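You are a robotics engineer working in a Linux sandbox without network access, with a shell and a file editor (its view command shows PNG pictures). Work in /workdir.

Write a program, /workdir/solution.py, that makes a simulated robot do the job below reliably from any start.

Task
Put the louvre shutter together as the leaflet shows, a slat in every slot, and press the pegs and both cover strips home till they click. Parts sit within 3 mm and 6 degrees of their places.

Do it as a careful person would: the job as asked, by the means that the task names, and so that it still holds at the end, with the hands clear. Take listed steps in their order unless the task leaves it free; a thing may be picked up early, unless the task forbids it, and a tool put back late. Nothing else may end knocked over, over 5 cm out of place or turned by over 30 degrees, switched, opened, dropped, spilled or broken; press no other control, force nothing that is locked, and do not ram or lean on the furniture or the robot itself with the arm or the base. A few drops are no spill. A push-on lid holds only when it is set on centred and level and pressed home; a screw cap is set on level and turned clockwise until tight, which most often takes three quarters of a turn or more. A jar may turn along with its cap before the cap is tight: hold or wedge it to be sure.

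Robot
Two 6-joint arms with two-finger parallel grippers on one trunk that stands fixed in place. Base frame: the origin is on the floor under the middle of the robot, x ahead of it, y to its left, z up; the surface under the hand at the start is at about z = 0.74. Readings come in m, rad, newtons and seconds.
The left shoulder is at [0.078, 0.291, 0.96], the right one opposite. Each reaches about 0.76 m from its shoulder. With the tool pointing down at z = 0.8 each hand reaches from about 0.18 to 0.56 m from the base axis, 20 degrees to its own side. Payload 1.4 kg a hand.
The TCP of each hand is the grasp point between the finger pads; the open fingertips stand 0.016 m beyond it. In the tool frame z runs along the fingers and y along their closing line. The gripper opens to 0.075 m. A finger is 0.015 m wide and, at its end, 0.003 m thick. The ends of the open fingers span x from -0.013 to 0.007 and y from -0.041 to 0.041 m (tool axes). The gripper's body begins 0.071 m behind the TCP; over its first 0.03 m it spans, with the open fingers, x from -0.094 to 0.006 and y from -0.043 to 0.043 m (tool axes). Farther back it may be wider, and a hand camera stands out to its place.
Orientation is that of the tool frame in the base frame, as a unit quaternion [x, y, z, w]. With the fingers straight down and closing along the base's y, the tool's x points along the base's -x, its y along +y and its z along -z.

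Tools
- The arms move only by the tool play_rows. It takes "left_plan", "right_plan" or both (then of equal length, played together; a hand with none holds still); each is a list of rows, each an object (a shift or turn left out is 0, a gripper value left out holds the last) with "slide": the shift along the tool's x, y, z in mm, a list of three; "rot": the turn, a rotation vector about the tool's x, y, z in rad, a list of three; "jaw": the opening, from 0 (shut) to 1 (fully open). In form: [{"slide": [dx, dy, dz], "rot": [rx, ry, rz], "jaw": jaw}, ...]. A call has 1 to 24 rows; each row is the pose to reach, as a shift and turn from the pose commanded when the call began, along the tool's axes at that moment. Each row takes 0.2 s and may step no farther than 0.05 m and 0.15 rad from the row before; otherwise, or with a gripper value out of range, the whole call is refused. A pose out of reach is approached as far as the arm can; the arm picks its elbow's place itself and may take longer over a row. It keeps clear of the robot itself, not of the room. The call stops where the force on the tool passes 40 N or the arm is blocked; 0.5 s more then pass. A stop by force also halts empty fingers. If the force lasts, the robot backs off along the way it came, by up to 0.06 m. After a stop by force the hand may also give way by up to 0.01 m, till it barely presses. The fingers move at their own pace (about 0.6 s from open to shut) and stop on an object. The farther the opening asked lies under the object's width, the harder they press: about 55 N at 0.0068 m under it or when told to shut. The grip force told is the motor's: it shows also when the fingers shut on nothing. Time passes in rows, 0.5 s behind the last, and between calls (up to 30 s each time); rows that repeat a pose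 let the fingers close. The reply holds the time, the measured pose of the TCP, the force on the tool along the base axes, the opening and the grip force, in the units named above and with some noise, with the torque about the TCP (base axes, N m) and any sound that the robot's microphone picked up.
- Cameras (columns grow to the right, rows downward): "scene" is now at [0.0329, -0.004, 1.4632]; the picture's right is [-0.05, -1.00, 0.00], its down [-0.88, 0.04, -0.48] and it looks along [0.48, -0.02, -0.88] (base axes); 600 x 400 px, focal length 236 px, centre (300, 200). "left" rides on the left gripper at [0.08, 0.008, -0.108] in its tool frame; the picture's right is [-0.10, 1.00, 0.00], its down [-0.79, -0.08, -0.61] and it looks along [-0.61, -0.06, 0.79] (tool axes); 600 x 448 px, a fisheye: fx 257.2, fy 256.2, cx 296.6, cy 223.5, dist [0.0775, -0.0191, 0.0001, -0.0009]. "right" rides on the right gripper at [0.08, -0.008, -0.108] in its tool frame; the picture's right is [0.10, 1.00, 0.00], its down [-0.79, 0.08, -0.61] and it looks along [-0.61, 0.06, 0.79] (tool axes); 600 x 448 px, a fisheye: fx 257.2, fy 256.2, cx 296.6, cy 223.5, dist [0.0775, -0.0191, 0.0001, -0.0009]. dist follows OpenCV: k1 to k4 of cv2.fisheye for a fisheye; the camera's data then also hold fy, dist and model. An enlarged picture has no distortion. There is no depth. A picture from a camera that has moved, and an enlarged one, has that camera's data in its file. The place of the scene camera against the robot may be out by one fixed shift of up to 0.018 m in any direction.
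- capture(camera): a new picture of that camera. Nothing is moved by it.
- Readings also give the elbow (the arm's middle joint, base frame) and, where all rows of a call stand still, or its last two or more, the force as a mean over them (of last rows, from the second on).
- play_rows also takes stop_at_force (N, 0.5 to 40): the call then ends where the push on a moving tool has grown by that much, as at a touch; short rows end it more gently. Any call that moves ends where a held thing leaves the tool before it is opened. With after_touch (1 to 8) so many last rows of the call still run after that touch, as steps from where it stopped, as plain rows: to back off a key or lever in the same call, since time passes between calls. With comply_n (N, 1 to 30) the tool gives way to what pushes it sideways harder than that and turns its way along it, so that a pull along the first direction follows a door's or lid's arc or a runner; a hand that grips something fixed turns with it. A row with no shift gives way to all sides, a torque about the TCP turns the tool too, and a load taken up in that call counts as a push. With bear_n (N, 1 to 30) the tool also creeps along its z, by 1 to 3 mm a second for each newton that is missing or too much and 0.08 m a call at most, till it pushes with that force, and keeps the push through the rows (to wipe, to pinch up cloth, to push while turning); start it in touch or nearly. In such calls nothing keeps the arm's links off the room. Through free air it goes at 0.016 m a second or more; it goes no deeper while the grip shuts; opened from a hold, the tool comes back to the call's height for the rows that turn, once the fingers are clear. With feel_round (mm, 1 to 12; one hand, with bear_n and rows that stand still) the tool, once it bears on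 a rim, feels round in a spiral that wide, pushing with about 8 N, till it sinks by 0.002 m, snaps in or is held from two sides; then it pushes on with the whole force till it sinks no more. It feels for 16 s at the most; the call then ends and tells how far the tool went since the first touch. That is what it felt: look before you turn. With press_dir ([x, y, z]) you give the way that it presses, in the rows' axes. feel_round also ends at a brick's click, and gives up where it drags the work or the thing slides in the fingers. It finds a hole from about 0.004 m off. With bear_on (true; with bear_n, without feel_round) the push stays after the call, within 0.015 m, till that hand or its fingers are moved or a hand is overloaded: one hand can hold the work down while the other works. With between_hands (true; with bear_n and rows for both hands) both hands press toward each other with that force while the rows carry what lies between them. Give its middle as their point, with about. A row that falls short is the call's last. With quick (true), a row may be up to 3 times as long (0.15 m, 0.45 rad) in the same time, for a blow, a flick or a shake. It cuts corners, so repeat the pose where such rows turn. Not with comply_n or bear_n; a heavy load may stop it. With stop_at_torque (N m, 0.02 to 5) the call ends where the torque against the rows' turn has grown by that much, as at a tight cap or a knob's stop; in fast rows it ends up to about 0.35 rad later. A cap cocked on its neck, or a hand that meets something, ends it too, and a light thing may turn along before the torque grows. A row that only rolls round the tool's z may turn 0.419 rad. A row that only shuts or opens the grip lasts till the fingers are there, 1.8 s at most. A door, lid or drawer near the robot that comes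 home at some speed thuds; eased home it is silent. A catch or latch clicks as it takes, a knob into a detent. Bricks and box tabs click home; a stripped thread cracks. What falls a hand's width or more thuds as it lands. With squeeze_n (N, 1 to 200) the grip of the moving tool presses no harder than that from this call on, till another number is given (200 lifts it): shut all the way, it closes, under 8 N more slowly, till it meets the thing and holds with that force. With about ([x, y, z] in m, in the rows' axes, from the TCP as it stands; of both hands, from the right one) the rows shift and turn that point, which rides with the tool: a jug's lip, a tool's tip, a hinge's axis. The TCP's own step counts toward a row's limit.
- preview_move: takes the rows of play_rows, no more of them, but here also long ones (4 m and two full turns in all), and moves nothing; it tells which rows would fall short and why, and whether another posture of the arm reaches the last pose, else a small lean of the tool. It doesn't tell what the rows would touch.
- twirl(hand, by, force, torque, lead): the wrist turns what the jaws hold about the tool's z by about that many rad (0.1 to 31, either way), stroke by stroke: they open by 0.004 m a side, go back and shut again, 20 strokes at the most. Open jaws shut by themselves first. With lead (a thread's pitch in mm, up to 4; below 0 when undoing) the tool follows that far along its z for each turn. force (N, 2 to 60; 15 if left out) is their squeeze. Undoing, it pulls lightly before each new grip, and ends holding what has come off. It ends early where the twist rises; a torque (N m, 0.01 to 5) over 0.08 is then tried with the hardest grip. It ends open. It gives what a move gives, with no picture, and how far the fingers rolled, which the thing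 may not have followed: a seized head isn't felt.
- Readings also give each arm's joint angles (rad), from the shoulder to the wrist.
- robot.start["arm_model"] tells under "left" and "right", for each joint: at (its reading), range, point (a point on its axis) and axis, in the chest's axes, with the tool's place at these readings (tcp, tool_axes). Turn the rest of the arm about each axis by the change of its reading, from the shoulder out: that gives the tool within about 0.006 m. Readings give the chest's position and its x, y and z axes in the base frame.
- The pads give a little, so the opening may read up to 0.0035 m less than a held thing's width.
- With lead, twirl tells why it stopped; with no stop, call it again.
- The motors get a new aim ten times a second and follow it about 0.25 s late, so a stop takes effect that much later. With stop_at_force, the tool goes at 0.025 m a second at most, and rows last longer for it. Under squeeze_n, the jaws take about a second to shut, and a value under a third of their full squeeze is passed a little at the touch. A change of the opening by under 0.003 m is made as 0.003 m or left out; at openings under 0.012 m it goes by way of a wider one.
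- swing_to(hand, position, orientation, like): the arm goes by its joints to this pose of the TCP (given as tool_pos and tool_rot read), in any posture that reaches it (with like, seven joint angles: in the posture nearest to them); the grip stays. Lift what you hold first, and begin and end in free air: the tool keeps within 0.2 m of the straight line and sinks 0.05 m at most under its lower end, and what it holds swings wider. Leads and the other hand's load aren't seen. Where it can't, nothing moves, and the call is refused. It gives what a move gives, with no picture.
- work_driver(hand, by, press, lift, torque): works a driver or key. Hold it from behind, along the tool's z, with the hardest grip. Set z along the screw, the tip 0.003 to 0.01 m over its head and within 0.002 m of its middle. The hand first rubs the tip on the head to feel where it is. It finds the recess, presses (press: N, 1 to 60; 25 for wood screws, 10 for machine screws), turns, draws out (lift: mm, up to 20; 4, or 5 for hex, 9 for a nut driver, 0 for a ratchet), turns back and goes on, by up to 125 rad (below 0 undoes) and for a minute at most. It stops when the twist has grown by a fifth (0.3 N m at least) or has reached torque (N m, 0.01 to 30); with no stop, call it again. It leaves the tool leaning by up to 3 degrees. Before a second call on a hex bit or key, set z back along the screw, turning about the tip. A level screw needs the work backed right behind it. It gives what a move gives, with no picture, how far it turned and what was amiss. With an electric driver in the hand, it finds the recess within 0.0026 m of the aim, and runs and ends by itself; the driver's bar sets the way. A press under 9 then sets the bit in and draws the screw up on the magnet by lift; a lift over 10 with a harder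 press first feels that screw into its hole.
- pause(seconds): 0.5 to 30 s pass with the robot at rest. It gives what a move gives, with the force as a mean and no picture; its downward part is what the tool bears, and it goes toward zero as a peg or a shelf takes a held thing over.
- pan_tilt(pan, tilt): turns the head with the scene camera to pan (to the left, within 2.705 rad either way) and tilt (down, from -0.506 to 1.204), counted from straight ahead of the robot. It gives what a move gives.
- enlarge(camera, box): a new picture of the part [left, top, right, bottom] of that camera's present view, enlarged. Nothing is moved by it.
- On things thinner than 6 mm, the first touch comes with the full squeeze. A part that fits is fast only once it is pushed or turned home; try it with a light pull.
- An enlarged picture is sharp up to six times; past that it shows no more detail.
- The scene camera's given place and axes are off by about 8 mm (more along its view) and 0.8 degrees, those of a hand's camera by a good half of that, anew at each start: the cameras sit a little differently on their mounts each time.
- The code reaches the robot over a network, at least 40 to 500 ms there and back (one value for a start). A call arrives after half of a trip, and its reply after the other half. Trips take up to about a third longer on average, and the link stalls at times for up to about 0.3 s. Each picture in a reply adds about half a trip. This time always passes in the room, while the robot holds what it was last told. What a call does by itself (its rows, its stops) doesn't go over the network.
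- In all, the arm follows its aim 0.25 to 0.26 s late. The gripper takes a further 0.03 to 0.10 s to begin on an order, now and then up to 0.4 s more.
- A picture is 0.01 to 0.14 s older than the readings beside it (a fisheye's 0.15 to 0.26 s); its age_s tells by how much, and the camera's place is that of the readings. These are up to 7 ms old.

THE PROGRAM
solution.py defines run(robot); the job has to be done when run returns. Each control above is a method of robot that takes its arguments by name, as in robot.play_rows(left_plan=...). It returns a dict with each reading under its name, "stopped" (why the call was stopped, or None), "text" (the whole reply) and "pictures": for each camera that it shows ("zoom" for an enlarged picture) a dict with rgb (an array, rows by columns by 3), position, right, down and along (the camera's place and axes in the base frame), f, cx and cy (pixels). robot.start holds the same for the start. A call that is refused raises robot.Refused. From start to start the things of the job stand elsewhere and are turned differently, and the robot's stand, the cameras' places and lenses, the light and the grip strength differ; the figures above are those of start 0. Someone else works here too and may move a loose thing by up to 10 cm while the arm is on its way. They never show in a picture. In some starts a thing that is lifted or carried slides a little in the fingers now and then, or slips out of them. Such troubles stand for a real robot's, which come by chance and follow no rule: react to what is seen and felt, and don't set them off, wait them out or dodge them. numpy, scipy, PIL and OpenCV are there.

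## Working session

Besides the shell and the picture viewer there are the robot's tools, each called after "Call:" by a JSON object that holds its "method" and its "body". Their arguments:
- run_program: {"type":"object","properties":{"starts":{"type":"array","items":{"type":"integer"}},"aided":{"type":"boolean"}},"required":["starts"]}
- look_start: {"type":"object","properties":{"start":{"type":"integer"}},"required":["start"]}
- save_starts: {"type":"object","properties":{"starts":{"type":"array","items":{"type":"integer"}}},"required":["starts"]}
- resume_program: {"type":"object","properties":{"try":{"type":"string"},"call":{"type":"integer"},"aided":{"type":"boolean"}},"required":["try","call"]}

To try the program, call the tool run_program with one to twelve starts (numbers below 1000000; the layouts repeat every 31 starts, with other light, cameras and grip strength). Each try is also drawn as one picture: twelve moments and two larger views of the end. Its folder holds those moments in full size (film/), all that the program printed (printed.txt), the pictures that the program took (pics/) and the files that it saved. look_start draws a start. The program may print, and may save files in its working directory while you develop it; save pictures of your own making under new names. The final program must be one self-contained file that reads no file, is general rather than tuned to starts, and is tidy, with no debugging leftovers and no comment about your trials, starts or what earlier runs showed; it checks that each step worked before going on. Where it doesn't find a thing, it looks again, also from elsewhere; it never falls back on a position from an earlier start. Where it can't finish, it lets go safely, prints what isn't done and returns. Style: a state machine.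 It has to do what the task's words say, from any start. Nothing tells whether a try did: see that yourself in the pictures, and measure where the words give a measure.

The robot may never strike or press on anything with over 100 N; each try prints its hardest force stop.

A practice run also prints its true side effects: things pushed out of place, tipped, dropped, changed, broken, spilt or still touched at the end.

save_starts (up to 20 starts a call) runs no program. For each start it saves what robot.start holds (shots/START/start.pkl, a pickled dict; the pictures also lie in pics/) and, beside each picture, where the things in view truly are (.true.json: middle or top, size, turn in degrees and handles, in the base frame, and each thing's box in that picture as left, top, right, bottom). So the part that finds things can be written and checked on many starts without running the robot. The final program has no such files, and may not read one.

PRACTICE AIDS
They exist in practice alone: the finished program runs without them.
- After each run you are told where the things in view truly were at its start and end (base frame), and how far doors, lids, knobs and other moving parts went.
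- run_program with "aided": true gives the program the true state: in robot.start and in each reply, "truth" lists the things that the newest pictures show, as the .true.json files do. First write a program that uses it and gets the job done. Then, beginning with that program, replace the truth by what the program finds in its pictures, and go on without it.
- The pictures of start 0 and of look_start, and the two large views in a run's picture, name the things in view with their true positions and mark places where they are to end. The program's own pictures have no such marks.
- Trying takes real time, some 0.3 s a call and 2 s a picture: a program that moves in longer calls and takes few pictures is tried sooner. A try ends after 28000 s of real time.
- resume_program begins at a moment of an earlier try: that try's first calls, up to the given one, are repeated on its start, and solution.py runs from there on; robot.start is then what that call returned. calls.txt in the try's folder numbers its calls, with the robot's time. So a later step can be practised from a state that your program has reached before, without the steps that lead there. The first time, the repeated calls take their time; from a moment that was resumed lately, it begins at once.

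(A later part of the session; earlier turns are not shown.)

```bash
cd /workdir; wc -l src/*.py dev/hooks.py dev/j0.py; cat mk.sh; cat src/e_hand.py
```

```text
  171 src/a_geom.py
  242 src/b_parts.py
  296 src/c_vision.py
   96 src/d_search.py
  132 src/e_hand.py
  170 src/f_cell.py
  138 src/g_survey.py
  280 src/h_plan.py
  246 src/i_work.py
   35 dev/hooks.py
   26 dev/j0.py
 1832 total
#!/bin/bash
cd /workdir; if [ -z "$1" ]; then cat src/*.py > solution.py; else cat src/*.py dev/hooks.py "$@" > solution.py; fi; python3 -m py_compile solution.py


# ---------------------------------------------------------------- the hands

def tool_down(yaw, position, pitch=0.0):
    """Fingers down, the camera toward the robot at yaw 0; a pitch above 0 lifts the camera."""
    return flat(*position, yaw) @ DOWN @ turn(y=pitch)


class Hand:
    """An arm with its gripper and camera; it takes true poses and works against its joints' friction."""
    FINGERS, PALM, LINKS = {s: finger_shape(s) for s in (-1, 1)}, palm_shape(), link_shapes()
    FRICTION = np.array([2.0, 4.0, 1.5, 1.5, 2.5, 2.5]) * MM
    MOST_YIELD = 0.185

    def __init__(self, cell, name):
        self.cell, self.name, self.side = cell, name, SIDE[name]
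        start = cell.robot.start
        self.aim = self.joints_of(start)
        self.arm = ArmModel(cell.belief, self.side, self.aim.copy())
        self.mount = inv(forward(self.side, self.aim)) @ camera_pose(start['pictures'][name])
        self.camera = Body(cell.belief, self.mount, np.array([5, 5, 5, 8, 8, 8]) * MM, self.arm)
        self.view = View(start['pictures'][name], self.camera)
        self.lag, self.held, self.calibrated = np.zeros(6), None, False
        self.rest = inverse(self.side, tool_down(0, (0.19, 0.3 * self.side, 1.0), -0.15))
        self.rest[0] = 0.0 if name == 'left' else -1.0
        self.read(start)

    def joints_of(self, reply):
        """The joint readings, refined by the finer reading of the tool's place."""
        q = np.delete(reply[self.name + '_joint angles'], 2)
        links = chain(self.side, q)
        J = joint_twists(self.side, links, links[-1][:3, 3])[:3]
        return q + J.T @ np.linalg.solve(J @ J.T + 0.01 * np.eye(3), reply[self.name + '_tool_pos'] - links[-1][:3, 3])

    def read(self, reply):
        self.arm.read(self.joints_of(reply))
        self.width, self.force = reply[self.name + '_grip_width'], np.array(reply[self.name + '_force'])

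    def tool(self):
        return self.arm.world()

    def solids(self):
        """Shapes and poses of everything on this arm that can hide something."""
        T = self.tool()
        return ([(shape, T @ shift(y=s * self.width / 2)) for s, shape in self.FINGERS.items()]
                + [(self.PALM, T)] + [(shape, self.arm.links[i]) for i, shape in self.LINKS.items()])

    def spheres(self, T, q, opening):
        """Centres (N, spheres, 3) and radii of spheres round the hand and the arm, for N poses."""
        local = SPHERES[:, :3] + np.multiply.outer(np.broadcast_to(opening, len(T)), np.outer(SPHERES[:, 4], EY) / 2)
        hand = local @ T[:, :3, :3].transpose(0, 2, 1) + T[:, None, :3, 3]
        q = q + self.arm.bias(self.arm.load)
        out = np.stack([np.cos(q[:, 0]), -self.side * np.sin(q[:, 0]), 0 * q[:, 0]], -1)
        upper, fore = (out * np.sin(a)[:, None] + EZ * np.cos(a)[:, None]
                       for a in (q[:, 1], q[:, 1] + q[:, 2] - FOREARM_BEND))
        elbow = arm_base(self.side) + 0.02 * out + UPPER_ARM * upper
        arm = np.stack([elbow - 0.09 * upper] + [elbow + FOREARM * fore * k / 3 for k in range(4)], 1)
        return np.concatenate([hand, apply(self.arm.seat(), arm)], 1), np.r_[SPHERES[:, 3], [0.062] * 5]

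    def bulk(self, T=None):
        """Centres and radii of spheres round the arm and what it holds, now or at another pose."""
        T = self.tool() if T is None else T
        centres, radii = self.spheres(T[None], self.arm.rough_joints(T[None]), self.width)
        load = apply(T @ self.held.T, self.held.shape.hull()) if self.held else np.zeros((0, 3))
        return np.vstack([centres[0], load]), np.r_[radii, [8 * MM] * len(load)]

    def play(self, aims, jaw=None, step=35 * MM, hold=1, **options):
        """Runs the motors' aim through joint angles; tells whether it got through unstopped."""
        path = []
        for a, b in zip([self.aim] + list(aims), aims):
            for count in itertools.count(1):
                part = [a + (b - a) * i / count for i in range(count + 1)]
                poses = [forward(self.side, q) for q in part]
                moves = np.array([twist(A, B) for A, B in zip(poses, poses[1:])])
                if norm(moves[:, :3]).max() <= step and norm(moves[:, 3:]).max() <= min(0.14, 5 * step):
                    break
            path += part[1:]
        path += path[-1:] * hold
        for first in range(0, len(path), 24):
            part, origin = path[first:first + 24], forward(self.side, self.aim)
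            moves = [twist(origin, forward(self.side, q)) for q in part]
            rows = [{'slide': (d[:3] / MM).tolist(), 'rot': d[3:].tolist()} for d in moves]
            if jaw is not None:
                rows[0]['jaw'] = float(np.clip(jaw / OPENING, 0, 1))
            reply = self.cell.call('play_rows', **{self.name + '_plan': rows}, **options)
            self.aim = part[-1]
            if reply['stopped']:
                self.aim = self.arm.q.copy()
                return False
        return True

    def give(self, force):
        """How far the soft joints yield to a force on the tool."""
        return force @ joint_twists(self.side, self.arm.links, self.tool()[:3, 3])[:3] / STIFFNESS

    def aim_for(self, goal, last):
        weight = self.held.weight if self.held else 0.0
        return goal + self.lag + self.give(weight * EZ) + self.FRICTION * np.tanh((goal - last) / 0.0015)

    def go(self, goals, free=True, **how):
        """Goes through joint readings; in free air it learns how far the joints stay behind."""
        if not self.play([self.aim_for(goal, last) for goal, last in zip(goals, [self.arm.q] + goals)], **how):
            raise Setback(f'the {self.name} hand was stopped on its way')
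        if free:
            self.lag = np.clip(self.lag + 0.5 * (goals[-1] - self.arm.q), -0.05, 0.05)

    def line(self, T, pace=10 * MM, **how):
        """Goes straight to a pose."""
        d = twist(self.tool(), T)
        count = int(np.ceil(max(norm(d[:3]) / pace, norm(d[3:]) / min(0.12, 10 * pace), 1)))
        self.go([self.arm.joints_for(between(self.tool(), T, (i + 1) / count)) for i in range(count)], **how)

    def settle(self, T, within):
        """Corrects in free air till the tool is that near to a pose, or three times."""
        for _ in range(3):
            d = twist(self.tool(), T)
            if max(norm(d[:3]), 0.06 * norm(d[3:])) > within:
                self.line(T, 4 * MM)

    def push(self, T, force, pace=8 * MM):
        """Aims so far beyond a pose that the soft joints push with that force when held there."""
        give, goal = self.give(force), self.arm.joints_for(T)
        give *= self.MOST_YIELD / max(np.abs(give).max(), self.MOST_YIELD)
        return self.play([self.aim_for(goal, goal) + give], step=pace)

    def relax(self):
        """Takes the push off."""
        self.play([self.aim_for(self.arm.q, self.arm.q)], step=15 * MM)

    def grip(self, opening, squeeze=200):
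        return self.play([self.aim], jaw=opening, hold=2, squeeze_n=squeeze)
```

```bash
cd /workdir; cat src/f_cell.py; cat src/i_work.py
```

```text
# ---------------------------------------------------------------- the robot and what it sees

class Part(Body):
    """A part of the kit or a stand; `seat` is its place in the shutter once it has been put there."""

    def __init__(self, belief, name, shape, grasps=None):
        super().__init__(belief, np.eye(4), np.zeros(6), None, shape, name)
        self.grasps, self.found, self.seat, self.origin = grasps, False, None, None
        self.weight = 8 * shape.half.prod() * 5000

    def known(self):
        return self.found and (not isinstance(self.parent, Part) or self.parent.known())

    def place(self, parent, T, sigma):
        """Sets its pose in the room, and lets it ride on a parent from now on."""
        self.put(parent, T if parent is None else inv(parent.world()) @ T, sigma)


class Seat:
    """A place in the shutter: a pose on a host stile, the way in, and how far the part goes along it."""

    def __init__(self, name, host, local, way, depth):
        self.name, self.host, self.local, self.way, self.depth = name, host, local, np.array(way), depth * MM
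        self.part, self.done = None, False

    def direction(self):
        return self.host.world()[:3, :3] @ self.way

    def outside(self, distance):
        """The shift, in the seat's own axes, of a part that still has that far to go."""
        return shift(*-distance * self.way @ self.local[:3, :3])


class Kit:
    """The parts, the stands that they come in, and the seats in the order of the leaflet."""

    def __init__(self, belief):
        def parts(count, name, shape, grasps, *details):
            grasps = grasps(shape, *details)
            return [Part(belief, name, shape, grasps) for _ in range(count)]

        places = (0, -30, 30, -60, 60, -90, 90, -120, 120)
        self.stiles = [parts(1, 'stile', stile_shape(side), bar_grasps, places, False)[0] for side in (1, -1)]
        self.rails = parts(2, 'rail', rail_shape(), bar_grasps, (0, -20, 20, -40, 40), True)
        self.pegs = parts(4, 'peg', peg_shape(), peg_grasps)
        self.slats = parts(9, 'slat', slat_shape(), slat_grasps)
        self.strips = parts(2, 'strip', strip_shape(), strip_grasps)
        self.holder = Part(belief, 'peg holder', stand_shape((68, 20, 11), solid=True))
        self.rack = Part(belief, 'slat rack', stand_shape((52, 160, 12)))
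        self.trestle = Part(belief, 'strip rack', stand_shape((56, 46, 8)))
        self.stock(self.holder, self.pegs, (32, 0, 0), 14.5, (0.4, 0.4, 0.3, 15, 15, 0))
        self.stock(self.rack, self.slats, (0, 33, 0), 16, (1.5, 0.5, 0.2, 20, 2, 8))
        self.stock(self.trestle, self.strips, (0, 57, 0), 13, (1.5, 1.5, 1, 2, 2, 10))
        self.bars = self.stiles + self.rails
        self.parts = self.bars + self.pegs + self.slats + self.strips + [self.holder, self.rack, self.trestle]
        first, second = self.stiles
        across, slant = turn(z=np.pi / 2), turn(y=SLOT_SLANT)
        self.seats = [Seat('stile', first, np.eye(4), -EZ, 0)]
        self.seats += [Seat('rail', first, shift(x, -STILE_Y) @ across, EY, 26) for x in (RAIL_X, -RAIL_X)]
        self.seats += [Seat('stile', first, shift(y=-2 * STILE_Y), EY, 26)]
        self.seats += [Seat('peg', stile, shift(x, side * (PEG_Y - STILE_Y), 4.5 * MM), -EZ, 32)
                       for x in (RAIL_X, -RAIL_X) for stile, side in ((first, 1), (second, -1))]
        self.seats += [Seat('slat', first, shift(x, -STILE_Y, 16 * MM) @ slant @ shift(z=-19.33 * MM) @ across,
                            -slant[:3, 2], 38) for x in SLOT_X]
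        self.seats += [Seat('strip', stile, shift(0, side * (PIN_Y - STILE_Y), 21 * MM), -EZ, 10)
                       for stile, side in ((first, 1), (second, -1))]
        self.frame_seats = self.seats[:4]

    @staticmethod
    def stock(stand, parts, pitch, height, sigma):
        """Sets parts in a row on their stand; the measures are in mm and mrad."""
        for k, part in enumerate(parts):
            place = np.array(pitch) * (k - (len(parts) - 1) / 2) + height * EZ
            part.put(stand, shift(*place * MM), np.array(sigma) * MM)
            part.found = True

    def carried_by(self, parent):
        return [part for part in self.parts if part.parent is parent]

    def planned(self, seat):
        """A seat's pose on the first stile, in a true frame."""
        return seat.local if seat.host is self.stiles[0] else self.seats[3].local @ seat.local

    def suiting(self, seat):
        if seat.name == 'stile':
            return [self.stiles[seat is not self.seats[0]]]
        return [part for part in self.parts if part.name == seat.name]

    def layout(self, *without):
        return {part: part.world() for part in self.parts if part.known() and part not in without}


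class Cell:
    """The link to the robot, with the belief about its arms, its cameras and the parts."""

    def __init__(self, robot):
        self.robot, self.belief, self.clicks = robot, Belief(), 0
        self.left, self.right = self.hands = [Hand(self, name) for name in SIDE]
        self.kit = Kit(self.belief)
        self.head = self.overview = None

    def other(self, hand):
        return self.left if hand is self.right else self.right

    def call(self, control, **arguments):
        reply = getattr(self.robot, control)(**arguments)
        self.clicks += reply['text'].count('click')
        for hand in self.hands:
            hand.read(reply)
        return reply

    def picture(self, camera, box=None):
        if box is None:
            return self.robot.capture(camera=camera)['pictures'][camera]
        return self.robot.enlarge(camera=camera, box=[int(v) for v in box])['pictures']['zoom']

    def hand_view(self, hand, points=None):
        """The whole picture of a hand's camera, or one enlarged round some points."""
        box = None
        if points is not None:
            pixels = hand.view.project(points)
            span = np.clip(np.ptp(pixels, axis=0).max(), 120, 320)
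            low = np.clip((pixels.min(0) + pixels.max(0) - span) / 2, 0, hand.view.size - span)
            box = np.r_[low, low + span]
        picture = self.picture(hand.name, box)
        q = inverse(hand.side, camera_pose(picture) @ inv(hand.mount))
        if np.abs(q - hand.arm.q).max() < 0.02:
            hand.arm.read(q)
        return View(picture, hand.camera)

    def scene_view(self, points=None):
        """The whole scene picture, or one enlarged round some points."""
        if points is None:
            picture = self.picture('scene')
            if self.head is None:
                mount = Body(self.belief, flat(*picture['position'], 0), np.array([0, 0, 12, 14, 14, 0]) * MM)
                self.head = Body(self.belief, inv(mount.T) @ camera_pose(picture), np.zeros(6), mount)
            self.overview = View(picture, self.head)
            return self.overview
        pixels, size = self.overview.project(points), self.overview.size
        span = size * np.clip((np.ptp(pixels, axis=0) / size).max(), 1 / 6, 1)
        low = np.clip((pixels.min(0) + pixels.max(0) - span) / 2, 0, size - span)
        return View(self.picture('scene', np.r_[low, low + span]), self.head)

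    def fit(self, view, body):
        pale = ('stile', 'rail', 'strip')
        others = [(part.shape, T, -0.3 * MM, body.name in pale and part.name in pale + ('slat',))
                  for part, T in self.kit.layout(body).items()]
        for hand in self.hands:
            own = view.camera is hand.camera
            others += [(shape, T, 0.7 * MM if own else 6 * MM, False) for shape, T in hand.solids()]
        return Fit(view, body, others).solve()

    def see(self, view, body, least=0.55):
        """Looks for a body near where it is believed to be; tells whether it is there."""
        fit = self.fit(view, body)
        SEEN.append(f'{body.name}:{fit.score:.2f}/{fit.count}/{norm(fit.offset[:3]) * 1e3:.1f}')  #dbg
        if fit.score >= least:
            fit.accept()
        return fit.score >= least

    def find_fingers(self, hand):
        """Finds how the hand's camera sits, from the outline of the open fingers."""
        jaws = Body(self.belief, np.eye(4), np.zeros(6), hand.arm, open_jaws_shape())
        fit = Fit(self.hand_view(hand, apply(hand.tool(), 1.15 * jaws.shape.edges[:, 0])), jaws, []).solve()
        if fit.score > 0.4:
            fit.accept()
        return fit.score > 0.4


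# ---------------------------------------------------------------- the hands' skills

HOVER = 0.07
SPAN = {'stile': RAIL_X, 'slat': 60 * MM, 'strip': PIN_X}
ENTRY_FORCE = {'rail': 2.5, 'stile': 3.5, 'slat': 2.5, 'peg': 5, 'strip': 5}
PRESS = (10, 17, 24, 32)
SLIP = np.array([3, 0, 1.5, 0, 25, 0]) * MM


class Worker:
    """Takes, carries and fits parts, looking with the hand's camera before each fine move."""

    def __init__(self, cell, planner):
        self.cell, self.kit, self.planner = cell, cell.kit, planner

    def travel(self, hand, goal, jaw=None):
        hand.go(self.planner.route(hand, goal), jaw=jaw, hold=2)

    def hover(self, hand, T, jaw=None):
        self.travel(hand, raised(hand.arm.joints_for(T), HOVER), jaw)

    def park(self, hand):
        if np.abs(hand.arm.q - hand.rest).max() > 0.1:
            self.travel(hand, hand.rest)

    def look(self, hand, parts, around=None):
        """Returns those of the parts that the hand's camera sees where they are believed to be."""
        view = self.cell.hand_view(hand, around)
        SEEN.clear()  #dbg
        seen = [part for part in parts if self.cell.see(view, part)]
        print(NCALL[0], 'look', *SEEN)  #dbg
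        return seen

    def calibrate(self, hand):
        """Finds the errors of an arm and its camera from a first look at the bars."""
        self.cell.find_fingers(hand)
        bars = [bar for bar in self.kit.bars if bar.known()]
        for y in (0.1, 0.2, 0.0):
            self.travel(hand, hand.arm.joints_for(tool_down(0, (0.42, y * hand.side, 0.88))))
            view = self.cell.hand_view(hand)
            fits = sorted((self.cell.fit(view, bar) for bar in bars), key=lambda fit: -fit.score * fit.count ** 0.5)
            SEEN.clear()  #dbg
            hand.calibrated = sum(self.cell.see(view, fit.body, 0.6) for fit in fits if fit.count > 30) > 1
            print(NCALL[0], 'calibrate', *SEEN)  #dbg
            if hand.calibrated:
                return
        raise Setback(f'the {hand.name} camera does not find the bars')

    def neighbours(self, part):
        """The part and those next to it, to steady the belief before the part itself is looked at."""
        mates = [p for p in self.kit.carried_by(part.parent) if part.parent and p is not part]
        mates.sort(key=lambda p: norm((p.world() - part.world())[:3, 3]))
        return [part.parent] * (part.name == 'peg') + [part] + mates[:2]

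    def fetch(self, move):
        hand, part, small = move.hand, move.part, move.part not in self.kit.bars

        def goal(out):
            return part.world() @ move.first_turn @ move.taken @ shift(z=-out)

        clear = (16 if small else 31) * MM
        self.hover(hand, goal(clear), move.opening)
        if part not in self.look(hand, self.neighbours(part)):
            raise Setback(f'the {part.name} is not where it was')
        hand.line(goal(clear), hold=2)
        self.look(hand, [part], self.surroundings(part) if part.name == 'peg' else None)
        hand.settle(goal(clear), 1.2 * MM)
        hand.line(goal(0), 5 * MM, free=False)
        miss = twist(goal(0), hand.tool())
        say(hand, 'at grasp', mm(miss))  #dbg
        if norm(miss[:3]) > 5 * MM:
            hand.line(goal(clear), free=False)
            raise Setback(f'the fingers do not get round the {part.name}')
        gently = small and abs(move.roll) > 0.15
        hand.grip(SHUT, 2 if gently else 200)
        say(hand, 'gripped', mm(twist(goal(0), hand.tool())))  #dbg
        part.origin = part.parent, part.T @ move.first_turn
        sigma = np.array([1.5, 0.3, 1.2 + 10 * abs(move.roll), 8, 15, 5]) * MM
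        part.put(hand.arm, inv(move.held @ from_twist(miss * (1, 0, 1, 0, 1, 0))), sigma)
        hand.held = part
        hand.line(shift(z=26 * MM) @ hand.tool(), 7 * MM)
        if gently:
            hand.grip(SHUT)
        say(hand, 'lifted')  #dbg
        self.check_grip(hand)
        if part.name == 'strip':
            self.look(hand, [part])

    def check_grip(self, hand):
        part = hand.held
        if not -3.5 * MM < hand.width - 2 * part.shape.half[1] < 2 * MM:
            raise Setback(f'the {part.name} is not in the fingers')

    def surroundings(self, part, margin=22 * MM):
        return apply(part.world(), block(part.shape.half + margin * np.array([1, 1, 0.3])))

    def release(self, hand, parent, T, sigma, clear):
        """Lets the held part go, believing it at a pose, and draws the fingers back."""
        part = hand.held
        hand.relax()
        part.place(parent, T, sigma)
        hand.held = None
        hand.grip(2 * part.shape.half[1] + (7 if part.name == 'slat' else 12) * MM)
        hand.line(hand.tool() @ shift(z=-clear), free=False, hold=2)

    def lay(self, move):
        """Lays the held bar down."""
        hand, part = move.hand, move.part

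        def goal(up):
            return shift(z=up) @ move.target @ move.last_turn @ inv(part.T)

        self.hover(hand, goal(20 * MM))
        self.check_grip(hand)
        self.look(hand, [part])
        hand.line(goal(8 * MM))
        hand.settle(goal(8 * MM), 2 * MM)
        hand.push(goal(0), -(1.5 + part.weight) * EZ, 5 * MM)
        say(hand, 'laid', mm(twist(goal(0), hand.tool())))  #dbg
        T = part.world()
        self.release(hand, None, flat(*T[:2, 3], move.target[2, 3], yaw_of(T)), on_plane(3 * MM, 0.02), 31 * MM)
        if part not in self.look(hand, [part]):
            raise Setback(f'the {part.name} is not where it was laid')

    def seat_pose(self, seat):
        """Where a part belongs, given the parts of the frame as they truly lie."""
        first, second = self.kit.stiles
        T = seat.host.world() @ seat.local
        if seat.name == 'stile':
            tips = [apply(inv(T) @ rail.world(), [(s * 86 * MM, 0, 0) for s in (-1, 1)]) for rail in self.kit.rails]
            return T @ shift(np.mean([ends[ends[:, 1].argmin(), 0] for ends in tips]))
        if seat.name == 'slat':
            other = second.world() @ shift(y=2 * STILE_Y) @ seat.local
            skew = (inv(first.world()) @ second.world())[0, 3] / (2 * STILE_Y)
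            return pose(rot((0, 0, skew)) @ T[:3, :3], (T + other)[:3, 3] / 2)
        return T

    def to_go(self, seat, part):
        """How far the hindmost end of a part still has to go into its seat."""
        ends = apply(part.world(), [(s * SPAN.get(part.name, 0), 0, 0) for s in (-1, 1)])
        return ((self.seat_pose(seat)[:3, 3] - ends) @ seat.direction()).max()

    def landmarks(self, seat):
        frame = [part for part in self.kit.bars if part.seat]
        return sorted(frame, key=lambda part: part is not seat.host)

    def drive(self, move, goal, until, most):
        """Slides the held part on, pushing as hard as it needs up to a limit; tells whether it got there."""
        hand, way, force = move.hand, move.seat.direction(), 0.0
        stiffness = 1 / (hand.give(way) ** 2 @ STIFFNESS)
        for _ in range(12):
            before = self.to_go(move.seat, move.part)
            if before < until + MM:
                return True
            aim = max(before - 9 * MM, until - MM)
            hand.push(goal(aim), force * way, 3 * MM)
            after = self.to_go(move.seat, move.part)
            say(hand, 'drive', round(force, 1), mm(after), mm(twist(goal(after), hand.tool())))  #dbg
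            if force >= most and before - after < MM:
                break
            force = np.clip(force + max(stiffness * (after - aim), 0.8 * (before - after < MM)), 0, most)
        return self.to_go(move.seat, move.part) < until + MM

    def insert(self, move):
        hand, part, seat, level = move.hand, move.part, move.seat, move.part in self.kit.bars
        first, ready = self.kit.stiles[0], seat.depth + 4 * MM

        def goal(out):
            return self.seat_pose(seat) @ seat.outside(out) @ move.last_turn @ inv(part.T)

        def look():
            around = self.surroundings(part, 35 * MM) if part.name == 'peg' else None
            return self.look(hand, [part] + self.landmarks(seat), around)

        self.hover(hand, shift(z=25 * MM * level) @ goal(ready + 4 * MM))
        self.check_grip(hand)
        part.doubt(SLIP)
        if seat.host not in self.look(hand, [part] + self.landmarks(seat)):
            raise Setback('the frame is not where it was')
        braced = level and self.brace(move, [hand.bulk(T) for T in (None, goal(ready), goal(0))])
        if level:
            hand.line(shift(z=8 * MM) @ goal(ready + 4 * MM))
        for attempt in range(5):
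            hand.line(goal(ready), 6 * MM, hold=2)
            look()
            hand.settle(goal(ready), 0.6 * MM)
            say(hand, 'ready', mm(twist(goal(ready), hand.tool())))  #dbg
            entered = self.drive(move, goal, seat.depth - 7 * MM, ENTRY_FORCE[part.name])
            if not entered or (level and not braced):
                first.doubt(on_plane(MM, 0.005) * (1 if braced else 4))
                look()
            if self.to_go(seat, part) < seat.depth - 4.5 * MM:
                break
            hand.line(goal(ready), 6 * MM, free=False)
        else:
            raise Setback(f'the {part.name} does not enter its seat')
        stop = 20 * MM if seat is self.kit.seats[16] else 0.0
        clicks = self.cell.clicks
        self.drive(move, goal, stop, 6 if braced else ENTRY_FORCE[part.name])
        if level:
            first.doubt(on_plane(MM, 0.005) * (1 if braced else 4))
            look()
            hand.push(goal(0), (3.5 if braced else 0.5) * seat.direction())
            say(hand, 'squared', mm(twist(goal(0), hand.tool())))  #dbg
        for force in PRESS if part.name in ('peg', 'strip') else ():
            if self.cell.clicks == clicks:
                hand.push(goal(max(self.to_go(seat, part) - 3 * MM, 0)), force * seat.direction())
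                say(hand, 'pressed', force, mm(self.to_go(seat, part)), mm(twist(goal(0), hand.tool())))  #dbg
        seat.part, part.seat = part, seat
        T = self.seat_pose(seat) @ seat.outside(max(self.to_go(seat, part), 0)) @ move.last_turn
        sigma = np.abs(seat.outside(3 * MM)[:3, 3]) + 0.6 * MM
        self.release(hand, seat.host, T, np.r_[sigma, 0.005, 0.005, 0.012], (31 if level else 18) * MM)
        first.doubt(on_plane(2 * MM, 0.01))
        self.look(hand, self.landmarks(seat) + [part] * (not level))
        print('   seated', part.name, mm(twist(seat.host.world() @ seat.local @ move.last_turn, part.world())))  #dbg
        if braced:
            self.lift_finger(self.cell.other(hand))

    def touch(self, hand, part, local):
        """Sets the shut fingers on a part."""
        def goal(out):
            return part.world() @ local @ shift(z=-out)

        self.hover(hand, goal(12 * MM), SHUT)
        self.look(hand, [part])
        hand.line(goal(5 * MM))
        hand.settle(goal(5 * MM), MM)
        hand.line(goal(-3 * MM), 3 * MM, free=False)

    def brace(self, move, bulks):
        """Holds the first stile down with the other hand's fingertips, if there is room for it."""
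        hand, stile = self.cell.other(move.hand), self.kit.stiles[0]
        cost, local = self.planner.bracing(hand, move.seat, self.kit.layout(move.part), bulks)
        print('brace', round(cost, 1), mm(local[:3, 3]))  #dbg
        if np.isfinite(cost):
            self.touch(hand, stile, local)
            hand.push(hand.tool(), -16 * EZ)
            say(hand, 'braced', mm(twist(stile.world() @ local, hand.tool())))  #dbg
            stile.doubt(on_plane(1.5 * MM, 0.008))
        return np.isfinite(cost)

    def lift_finger(self, hand):
        hand.relax()
        hand.line(hand.tool() @ shift(z=-20 * MM), free=False)
```

```bash
cd /workdir; cat src/h_plan.py; cat dev/hooks.py dev/j0.py
```

```text
# ---------------------------------------------------------------- planning

PLATE = shift(0.03, 0, 0.87), np.array([0.1, 0.4, 0.025])
LOW_THINGS = TABLE + 50 * MM
FRAME_BOX = shift(y=-STILE_Y - 15 * MM), np.array([160, 118, 16]) * MM
SHUT = 0.0


def lattice(xs, ys, yaws):
    return np.array([flat(x, y, BAR_Z, yaw) for x, y, yaw in itertools.product(xs, ys, yaws)])


def spread(poses, points):
    """Points (P, 3) placed by many poses (N, 4, 4)."""
    return points @ poses[:, :3, :3].transpose(0, 2, 1) + poses[:, None, :3, 3]


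def raised(q, rise, fold=0.0):
    """Joint angles with the upper arm swung back, the elbow folded, and the tool's lean kept."""
    higher = q + rise * np.array([0, -1, fold, 1 - fold, 0, 0])
    return np.clip(higher, np.minimum(q, JOINT_MIN + 0.08), np.maximum(q, JOINT_MAX - 0.08))


class Move:
    """A hand takes a part with one of its grasps and brings it to a pose, which may be that of a seat."""

    def __init__(self, cost, hand, part, grasp, turns, target, seat):
        self.cost, self.hand, self.part, self.target, self.seat = cost, hand, part, target, seat
        grasps = part.grasps
        self.taken, self.held, self.opening, self.roll = (a[grasp] for a in (grasps.taken, grasps.held,
                                                                             grasps.opening, grasps.roll))
        self.first_turn, self.last_turn = grasps.turns[list(turns)]


class Planner:
    """Rates poses by the room that the joints and the hand have there, and chooses moves by that.

    A layout maps parts to their poses.
    """

    def __init__(self, cell, bench):
        self.cell, self.kit, self.bench = cell, cell.kit, bench
        self.buffers = lattice(np.arange(bench.front + 0.02, 0.62, 0.025), np.arange(-0.5, 0.2, 0.025),
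                               np.arange(24) * np.pi / 12)

    def gaps(self, points, layout, avoid=None):
        """How far points are from everything on and round the bench, and from some spheres."""
        at, z = cells(points), points[..., 2]
        gap = np.minimum(np.hypot(self.bench.to_low[at], np.maximum(z - LOW_THINGS, 0)), self.bench.to_tall[at])
        gap = np.minimum(np.minimum(gap, z - TABLE), box_distance(points, *PLATE))
        for part, T in layout.items():
            gap = np.minimum(gap, box_distance(points, T, part.shape.half))
        if avoid is not None:
            gap = np.minimum(gap, (norm(points[..., None, :] - avoid[0]) - avoid[1]).min(-1))
        return gap

    def clearance(self, hand, T, q, opening, layout, touched=(), avoid=None):
        """The least gap round an arm at N poses; its fingers may be at the touched parts."""
        centres, radii = hand.spheres(T, q, opening)
        gap = self.gaps(centres, {part: U for part, U in layout.items() if part not in touched}, avoid) - radii
        body = radii > 2 * MM
        for part in set(touched) & set(layout):
            gap[:, body] = np.minimum(gap[:, body], box_distance(centres[:, body], layout[part], part.shape.half)
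                                      - radii[body] + 4 * MM)
        return gap.min(-1)

    def route(self, hand, goal):
        """The lowest way through joint angles to a goal that keeps clear of everything."""
        start, layout, part = hand.arm.q, self.kit.layout(hand.held), hand.held
        avoid, best = self.cell.other(hand).bulk(), []
        for rise, fold in ((0, 0), (0.15, 0), (0.3, 0.3), (0.5, 0.6), (0.7, 1.2)):
            stops = [raised(start, rise, fold), raised(goal, rise, fold), goal][0 if rise else 2:]
            q = np.vstack([np.linspace(a, b, 12) for a, b in zip([start] + stops, stops)])
            T = np.array([hand.arm.pose_at(angles) for angles in q])
            gap = self.clearance(hand, T, q, hand.width, layout, avoid=avoid)
            if part:
                gap = np.minimum(gap, self.gaps(spread(T @ part.T, part.shape.hull()), layout, avoid).min(-1))
            ends = np.minimum(norm(T[:, :3, 3] - T[0, :3, 3]) / 5 + min(gap[0], 0),
                              norm(T[:, :3, 3] - T[-1, :3, 3]) / 5 + min(gap[-1], 0))
            best.append(((gap - np.minimum(ends, 22 * MM)).min(), stops))
            if best[-1][0] >= 0:
                break
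        print('route', np.round([b[0] for b in best], 3)) if best[-1][0] < 0 else None  #dbg
        return max(best, key=lambda route: route[0])[1]

    def rate(self, hand, T, away, least, layout=None, opening=SHUT, **more):
        """The cost of tool poses (..., 4, 4), each with a second pose that the tool also has to reach."""
        q = hand.arm.rough_joints(T)
        room = np.minimum(leeway(q), leeway(hand.arm.rough_joints(away)) + 0.03)
        cost = np.where(room > least, 0.15 / np.maximum(room, least), np.inf)
        fine = np.isfinite(cost)
        if layout is not None and fine.any():
            gap = self.clearance(hand, T[fine], q[fine], np.broadcast_to(opening, fine.shape)[fine], layout, **more)
            cost[fine] += np.where(gap > 0, 3 * MM / (np.abs(gap) + 2 * MM), np.inf)
        return cost

    def taking(self, hand, part, T, layout=None):
        """Costs (..., turns, grasps) of taking a part at poses (..., 4, 4)."""
        grasps = part.grasps
        tools = T[..., None, None, :, :] @ grasps.turns[:, None] @ grasps.taken
        return grasps.cost + self.rate(hand, tools, shift(z=30 * MM) @ tools, 0.1, layout, grasps.opening,
                                       touched=[part])

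    def placing(self, hand, part, T, seat=None, layout=None, held=None):
        """Costs (..., turns, grasps) of bringing a part to poses (..., 4, 4) on the bench or in a seat."""
        grasps, free = part.grasps, seat is None or not seat.depth
        held = grasps.held if held is None else held
        tools = T[..., None, None, :, :] @ grasps.turns[:, None] @ held
        away = shift(z=30 * MM) @ T if free else T @ seat.outside(seat.depth + 10 * MM)
        away = away[..., None, None, :, :] @ grasps.turns[:, None] @ held
        touched = [] if part in self.kit.bars else [p for p in layout or () if p.seat]
        return self.rate(hand, tools, away, 0.11 if free else 0.13, layout, 2 * part.shape.half[1] + 12 * MM,
                         touched=touched)

    def transfer(self, part, layout, target, seat=None):
        """The best move of a part to a pose, if there is one."""
        rest, moves = {p: T for p, T in layout.items() if p is not part}, []
        if part in self.kit.bars and self.crowding(part, target, seat, rest):
            return None
        for hand in self.cell.hands:
            first = self.taking(hand, part, layout[part], layout)
            if np.isfinite(first).any():
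                last = self.placing(hand, part, target, seat, rest)
                cost = first.min(0) + last.min(0)
                k = cost.argmin()
                moves.append(Move(cost[k], hand, part, k, (first[:, k].argmin(), last[:, k].argmin()), target, seat))
        for move in moves if seat in self.kit.frame_seats[1:] else ():
            if np.isfinite(move.cost):
                bulks = [move.hand.bulk(target @ seat.outside(out) @ move.last_turn @ move.held)
                         for out in (0, seat.depth)]
                move.cost += min(self.bracing(self.cell.other(move.hand), seat, rest, bulks)[0], 2.5) - 1
        return cheapest(moves)

    def fingering(self, hand, T, spots, costs, layout, avoid=None):
        """The cost and the pose of shut fingers on the best of some spots (N, 4, 4) of a part at pose T."""
        leans = np.array([0, -0.25, -0.5, 0.2])
        local = spots[:, None, None] @ [[turn(z=yaw) @ tip_grasp(0, 0, pitch) for pitch in leans]
                                        for yaw in np.arange(16) * np.pi / 8]
        cost = self.rate(hand, T @ local, shift(z=30 * MM) @ T @ local, 0.13, layout,
                         touched=[part for part in layout if part.seat], avoid=avoid)
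        cost += costs[:, None, None] + 3 * leans ** 2
        return cost.min(), local.reshape(-1, 4, 4)[cost.argmin()]

    def bracing(self, hand, seat, layout, bulks):
        """Where a hand can hold the first stile down while the other, with those bulks, fills a seat."""
        xs = np.array([-115, -85, -55, -25, 0, 25, 55, 85, 115]) * MM
        toward = np.sign(seat.local[0, 3])
        xs = xs[xs * toward > -60 * MM]
        avoid = np.vstack([bulk[0] for bulk in bulks]), np.concatenate([bulk[1] for bulk in bulks]) + 10 * MM
        return self.fingering(hand, layout[seat.host], np.array([shift(x, 5 * MM, 16 * MM) for x in xs]),
                              6 * np.abs(xs - 0.05 * toward), layout, avoid)

    def crowding(self, part, target, seat, layout):
        """The loose bars that lie where a bar is to go, or in its way there."""
        poses = [target, target @ seat.outside(seat.depth + 8 * MM)] if seat else [target]
        points = spread(np.array(poses), part.shape.rim())
        return [p for p in self.kit.bars if p in layout and not p.seat
                and box_distance(points, layout[p], p.shape.half).min() < 8 * MM]

    def floor_room(self, points, layout):
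        """How far flat things, given as points (N, P, 3), are from all else and from the bench's edge."""
        gap = self.bench.room[cells(points)].min(-1)
        for part, T in layout.items():
            near = gap > 0
            gap[near] = np.minimum(gap[near], box_distance(points[near], T, part.shape.half).min(-1))
        return gap

    def set_aside(self, part, layout, site):
        """The best move of a bar to a free spot from which it can later be brought to its seat."""
        seat = next(seat for seat in self.kit.frame_seats if part in self.kit.suiting(seat) and not seat.part)
        rest = {p: T for p, T in layout.items() if p is not part}
        points = spread(self.buffers, part.shape.rim())
        room = np.minimum(self.floor_room(points, rest),
                          box_distance(points, site @ FRAME_BOX[0], FRAME_BOX[1]).min(-1))
        spots, room = self.buffers[room > 14 * MM], room[room > 14 * MM]
        if seat is self.kit.frame_seats[-1] and all(rail.seat for rail in self.kit.rails):
            on_rails = [site @ shift(0, y * MM, 32 * MM) for y in (-55, -80, -105)]
            spots, room = np.concatenate([spots, on_rails]), np.r_[room, [14 * MM] * 3]
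        there = onward = np.inf
        for hand in self.cell.hands:
            first = self.taking(hand, part, layout[part], layout).min(0)
            last = self.placing(hand, part, site @ seat.local, seat).min(0)
            there = np.minimum(there, self.spot_costs(hand, part, spots, part.grasps.held, first))
            onward = np.minimum(onward, self.spot_costs(hand, part, spots, part.grasps.taken, last + part.grasps.cost))
        cost, moves = there + np.minimum(onward, 12) + 0.015 / room, []
        for k in np.argsort(cost)[:8]:
            move = self.transfer(part, layout, spots[k]) if np.isfinite(cost[k]) else None
            if move:
                move.cost += min(onward[k], 12) + 0.015 / room[k]
                moves.append(move)
        return cheapest(moves)

    def spot_costs(self, hand, part, spots, tools, costs):
        """For many spots, the cost of the best of the few cheapest grasps, by reach alone."""
        few = np.argsort(costs + np.abs(part.grasps.roll))[:60]
        poses = spots[:, None, None] @ part.grasps.turns[:, None] @ tools[few]
        return (self.rate(hand, poses, shift(z=30 * MM) @ poses, 0.13) + costs[few]).min((1, 2))

    def delivery(self, layout, site, seat):
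        target = site @ self.kit.planned(seat)
        return cheapest([self.transfer(part, layout, target, seat) for part in self.kit.suiting(seat)
                         if part in layout and not part.seat])

    def next_move(self, layout, site, seat):
        """The move that fills a seat, or else one that clears the way for it or brings its bar nearer."""
        move = self.delivery(layout, site, seat)
        if seat not in self.kit.frame_seats or (move and move.cost < 6):
            return move
        loose = [part for part in self.kit.bars if part in layout and not part.seat]
        wanted = [part for part in loose if part in self.kit.suiting(seat)]
        crowd = self.crowding(self.kit.suiting(seat)[0], site @ seat.local, seat, layout)
        inside = [part for part in loose if part not in wanted and box_distance(
            apply(layout[part], part.shape.rim()), site @ FRAME_BOX[0], FRAME_BOX[1]).min() < 10 * MM]
        groups = [wanted] if move else [[p for p in crowd if [p] != wanted], wanted, inside, loose]
        for group, progress in zip(groups, (not move, False, True, False)):
            options = []
            for option in filter(None, (self.set_aside(part, layout, site) for part in group)):
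                after = self.delivery({**layout, option.part: option.target}, site, seat)
                if (after and (not move or option.cost + 1 < move.cost)) or progress:
                    options.append(option)
            if options:
                return cheapest(options)
        return move

    def rehearse(self, layout, site):
        """The cost of building the shutter at a site."""
        layout, cost, seats = dict(layout), 0.0, list(self.kit.seats)
        for _ in range(len(seats) + 6):
            move = seats and self.next_move(layout, site, seats[0])
            if not move:
                break
            layout[move.part], cost = move.target, cost + move.cost + 0.5
            if move.seat:
                move.seat.part, move.part.seat = move.part, seats.pop(0)
        for seat in self.kit.seats:
            if seat.part:
                seat.part.seat = seat.part = None
        return cost + (100 + 5 * len(seats) if seats else 0)

    def site_costs(self, sites, layout):
        """By reach alone, the cost of the outermost seats of each kind at many sites."""
        total = np.zeros(len(sites))
        for number in (16, 8, 18, 17, 4, 5, 6, 7, 0, 1, 2, 3):
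            seat, fine = self.kit.seats[number], np.isfinite(total)
            part, cost = self.kit.suiting(seat)[0], np.full(fine.sum(), np.inf)
            for hand in self.cell.hands:
                first = part.grasps.cost
                if part not in self.kit.bars:
                    first = np.min([self.taking(hand, p, layout[p]).min(0) for p in self.kit.suiting(seat)], 0)
                few = np.isfinite(first) & ((part.grasps.roll == 0) | (part not in self.kit.bars))
                if few.any():
                    last = self.placing(hand, part, sites[fine] @ self.kit.planned(seat), seat,
                                        held=part.grasps.held[few])
                    cost = np.minimum(cost, (last + first[few]).min((1, 2)))
            total[fine] += cost
        return total

    def choose_site(self):
        """The pose of the first stile at which the whole shutter is easiest to build."""
        layout = self.kit.layout()
        sites = lattice(np.arange(self.bench.front + 0.09, 0.6, 0.015), np.arange(-0.3, 0.2, 0.015),
                        np.arange(36) * np.pi / 18) @ shift(y=STILE_Y)
        area = np.array([(x, y, 0) for x in np.linspace(-155, 155, 12) for y in np.linspace(-200, 18, 9)]) * MM
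        room = self.floor_room(spread(sites, area), {p: T for p, T in layout.items() if p not in self.kit.bars})
        sites, room = sites[room > 10 * MM], room[room > 10 * MM]
        cost, tried = self.site_costs(sites, layout) + 0.03 / room, []
        while np.isfinite(cost).any() and (len(tried) < 5 or (len(tried) < 12 and min(tried)[0] > 100)):
            k = cost.argmin()
            tried.append((cost[k] + self.rehearse(layout, sites[k]), k))
            print('site', np.round((sites[k] @ shift(y=-STILE_Y))[:2, 3], 3), round(np.degrees(yaw_of(sites[k]))), round(room[k], 3), round(cost[k], 1), round(tried[-1][0], 1))
            cost[norm((sites - sites[k]).reshape(-1, 16) * np.tile((0.1, 0.1, 0, 1), 4)) < 0.045] = np.inf
        if not tried:
            raise Setback('there is no room for the shutter')
        return sites[min(tried)[1]]


def cheapest(moves):
    return min((move for move in moves if move and np.isfinite(move.cost)), key=lambda move: move.cost, default=None)


# ======== dev hooks
import pickle, time
np.set_printoptions(precision=4, suppress=True, linewidth=170)
WALL=[0,0]; SEEN=[]; LOG=[]; CALLS=[]; NCALL=[0]
def _clean(r): return {k:v for k,v in r.items() if k not in('pictures','arm_model')}
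_call=Cell.call
def call(self,control,**a):
    t0=time.time(); r=_call(self,control,**a); NCALL[0]+=1; WALL[0]+=time.time()-t0
    CALLS.append(dict(n=NCALL[0],control=control,a=a,r=_clean(r),q={H.name:H.arm.q.copy() for H in self.hands}))
    if r.get('sound') or 'click' in r['text'] or 'thud' in r['text']: print(f"[{NCALL[0]}] SOUND",r.get('sound'),[l for l in r['text'].splitlines() if 'click' in l or 'thud' in l or 'ound' in l])
    if r['stopped']: print(f"[{NCALL[0]}] STOP {r['stopped'][:150]}")
    return r
Cell.call=call
_picture=Cell.picture
def picture(self,camera,box=None):
    t0=time.time(); p=_picture(self,camera,box); NCALL[0]+=1; WALL[1]+=time.time()-t0
    LOG.append(dict(n=NCALL[0],tag=str(NCALL[0]),cam=camera,box=box,pic=p,r=CALLS[-1]['r'] if CALLS else None)); return p
Cell.picture=picture
def dump():
    print('wall calls/pics',np.round(WALL),'cpu',round(time.process_time()))
    pickle.dump(LOG,open('log.pkl','wb')); pickle.dump(CALLS,open('calls.pkl','wb'))
import sys,types,builtins,traceback
_OUT=open('out.txt','w',buffering=1)
def print(*a,**k): builtins.print(*a,**k,file=_OUT)
def _alias():
    m=types.ModuleType('<run_path>'); m.__dict__.update(globals()); sys.modules['<run_path>']=m
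def save_state(c,name='state'):
    _alias(); r=c.robot; c.robot=None; pickle.dump((c,NCALL[0]),open(f'{name}_{NCALL[0]}.pkl','wb')); c.robot=r
def load_state(robot,fn):
    _alias(); c,NCALL[0]=pickle.load(open(fn,'rb')); c.robot=robot; return c
def say(h,*tag):
    print(NCALL[0],h.name[0],*tag,'F',np.round(h.force,1),'w',round(h.width*1e3,1))
def mm(v): return np.round(np.asarray(v)*1e3,1)
def prepare(robot):
    c=Cell(robot); h=c.left; A=forward(1,h.aim); P=forward(1,h.rest)
    h.play([inverse(1,between(A,P,t)) for t in np.linspace(.1,1,10)]); c.right.play([c.right.rest])
    c.call('pan_tilt',pan=-.08,tilt=1.0); c.call('pause',seconds=.5)
    c.bench=Survey(c).bench; P=Planner(c,c.bench); w=Worker(c,P); c.site=P.choose_site()
    for h in c.hands: w.calibrate(h); w.park(h)
    return c
def steps(c,until):
    P=Planner(c,c.bench); w=Worker(c,P); k=c.kit
    while True:
        seat=next((s for s in k.seats[:until] if not s.part),None)
        if not seat: return
        c.overview=None; save_state(c)
        if k.seats[0].part: c.site=k.stiles[0].world()
        m=P.next_move(k.layout(),c.site,seat); print(f'=== {NCALL[0]}',seat.name,m.hand.name,m.part.name,bool(m.seat),round(m.cost,1),'roll',m.roll,'held',mm(m.held[:3,3]),'pitch',np.round(m.held[0,2],2))
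        w.park(c.other(m.hand)); w.fetch(m)
        if m.seat and m.seat.depth: w.insert(m)
        else:
            w.lay(m)
            if m.seat: m.seat.part,m.part.seat=m.part,m.seat
def run(robot):
    try:
        c=load_state(robot,RESUME) if RESUME else prepare(robot)
        steps(c,UNTIL)
    except Exception: print(traceback.format_exc())
    dump()
```

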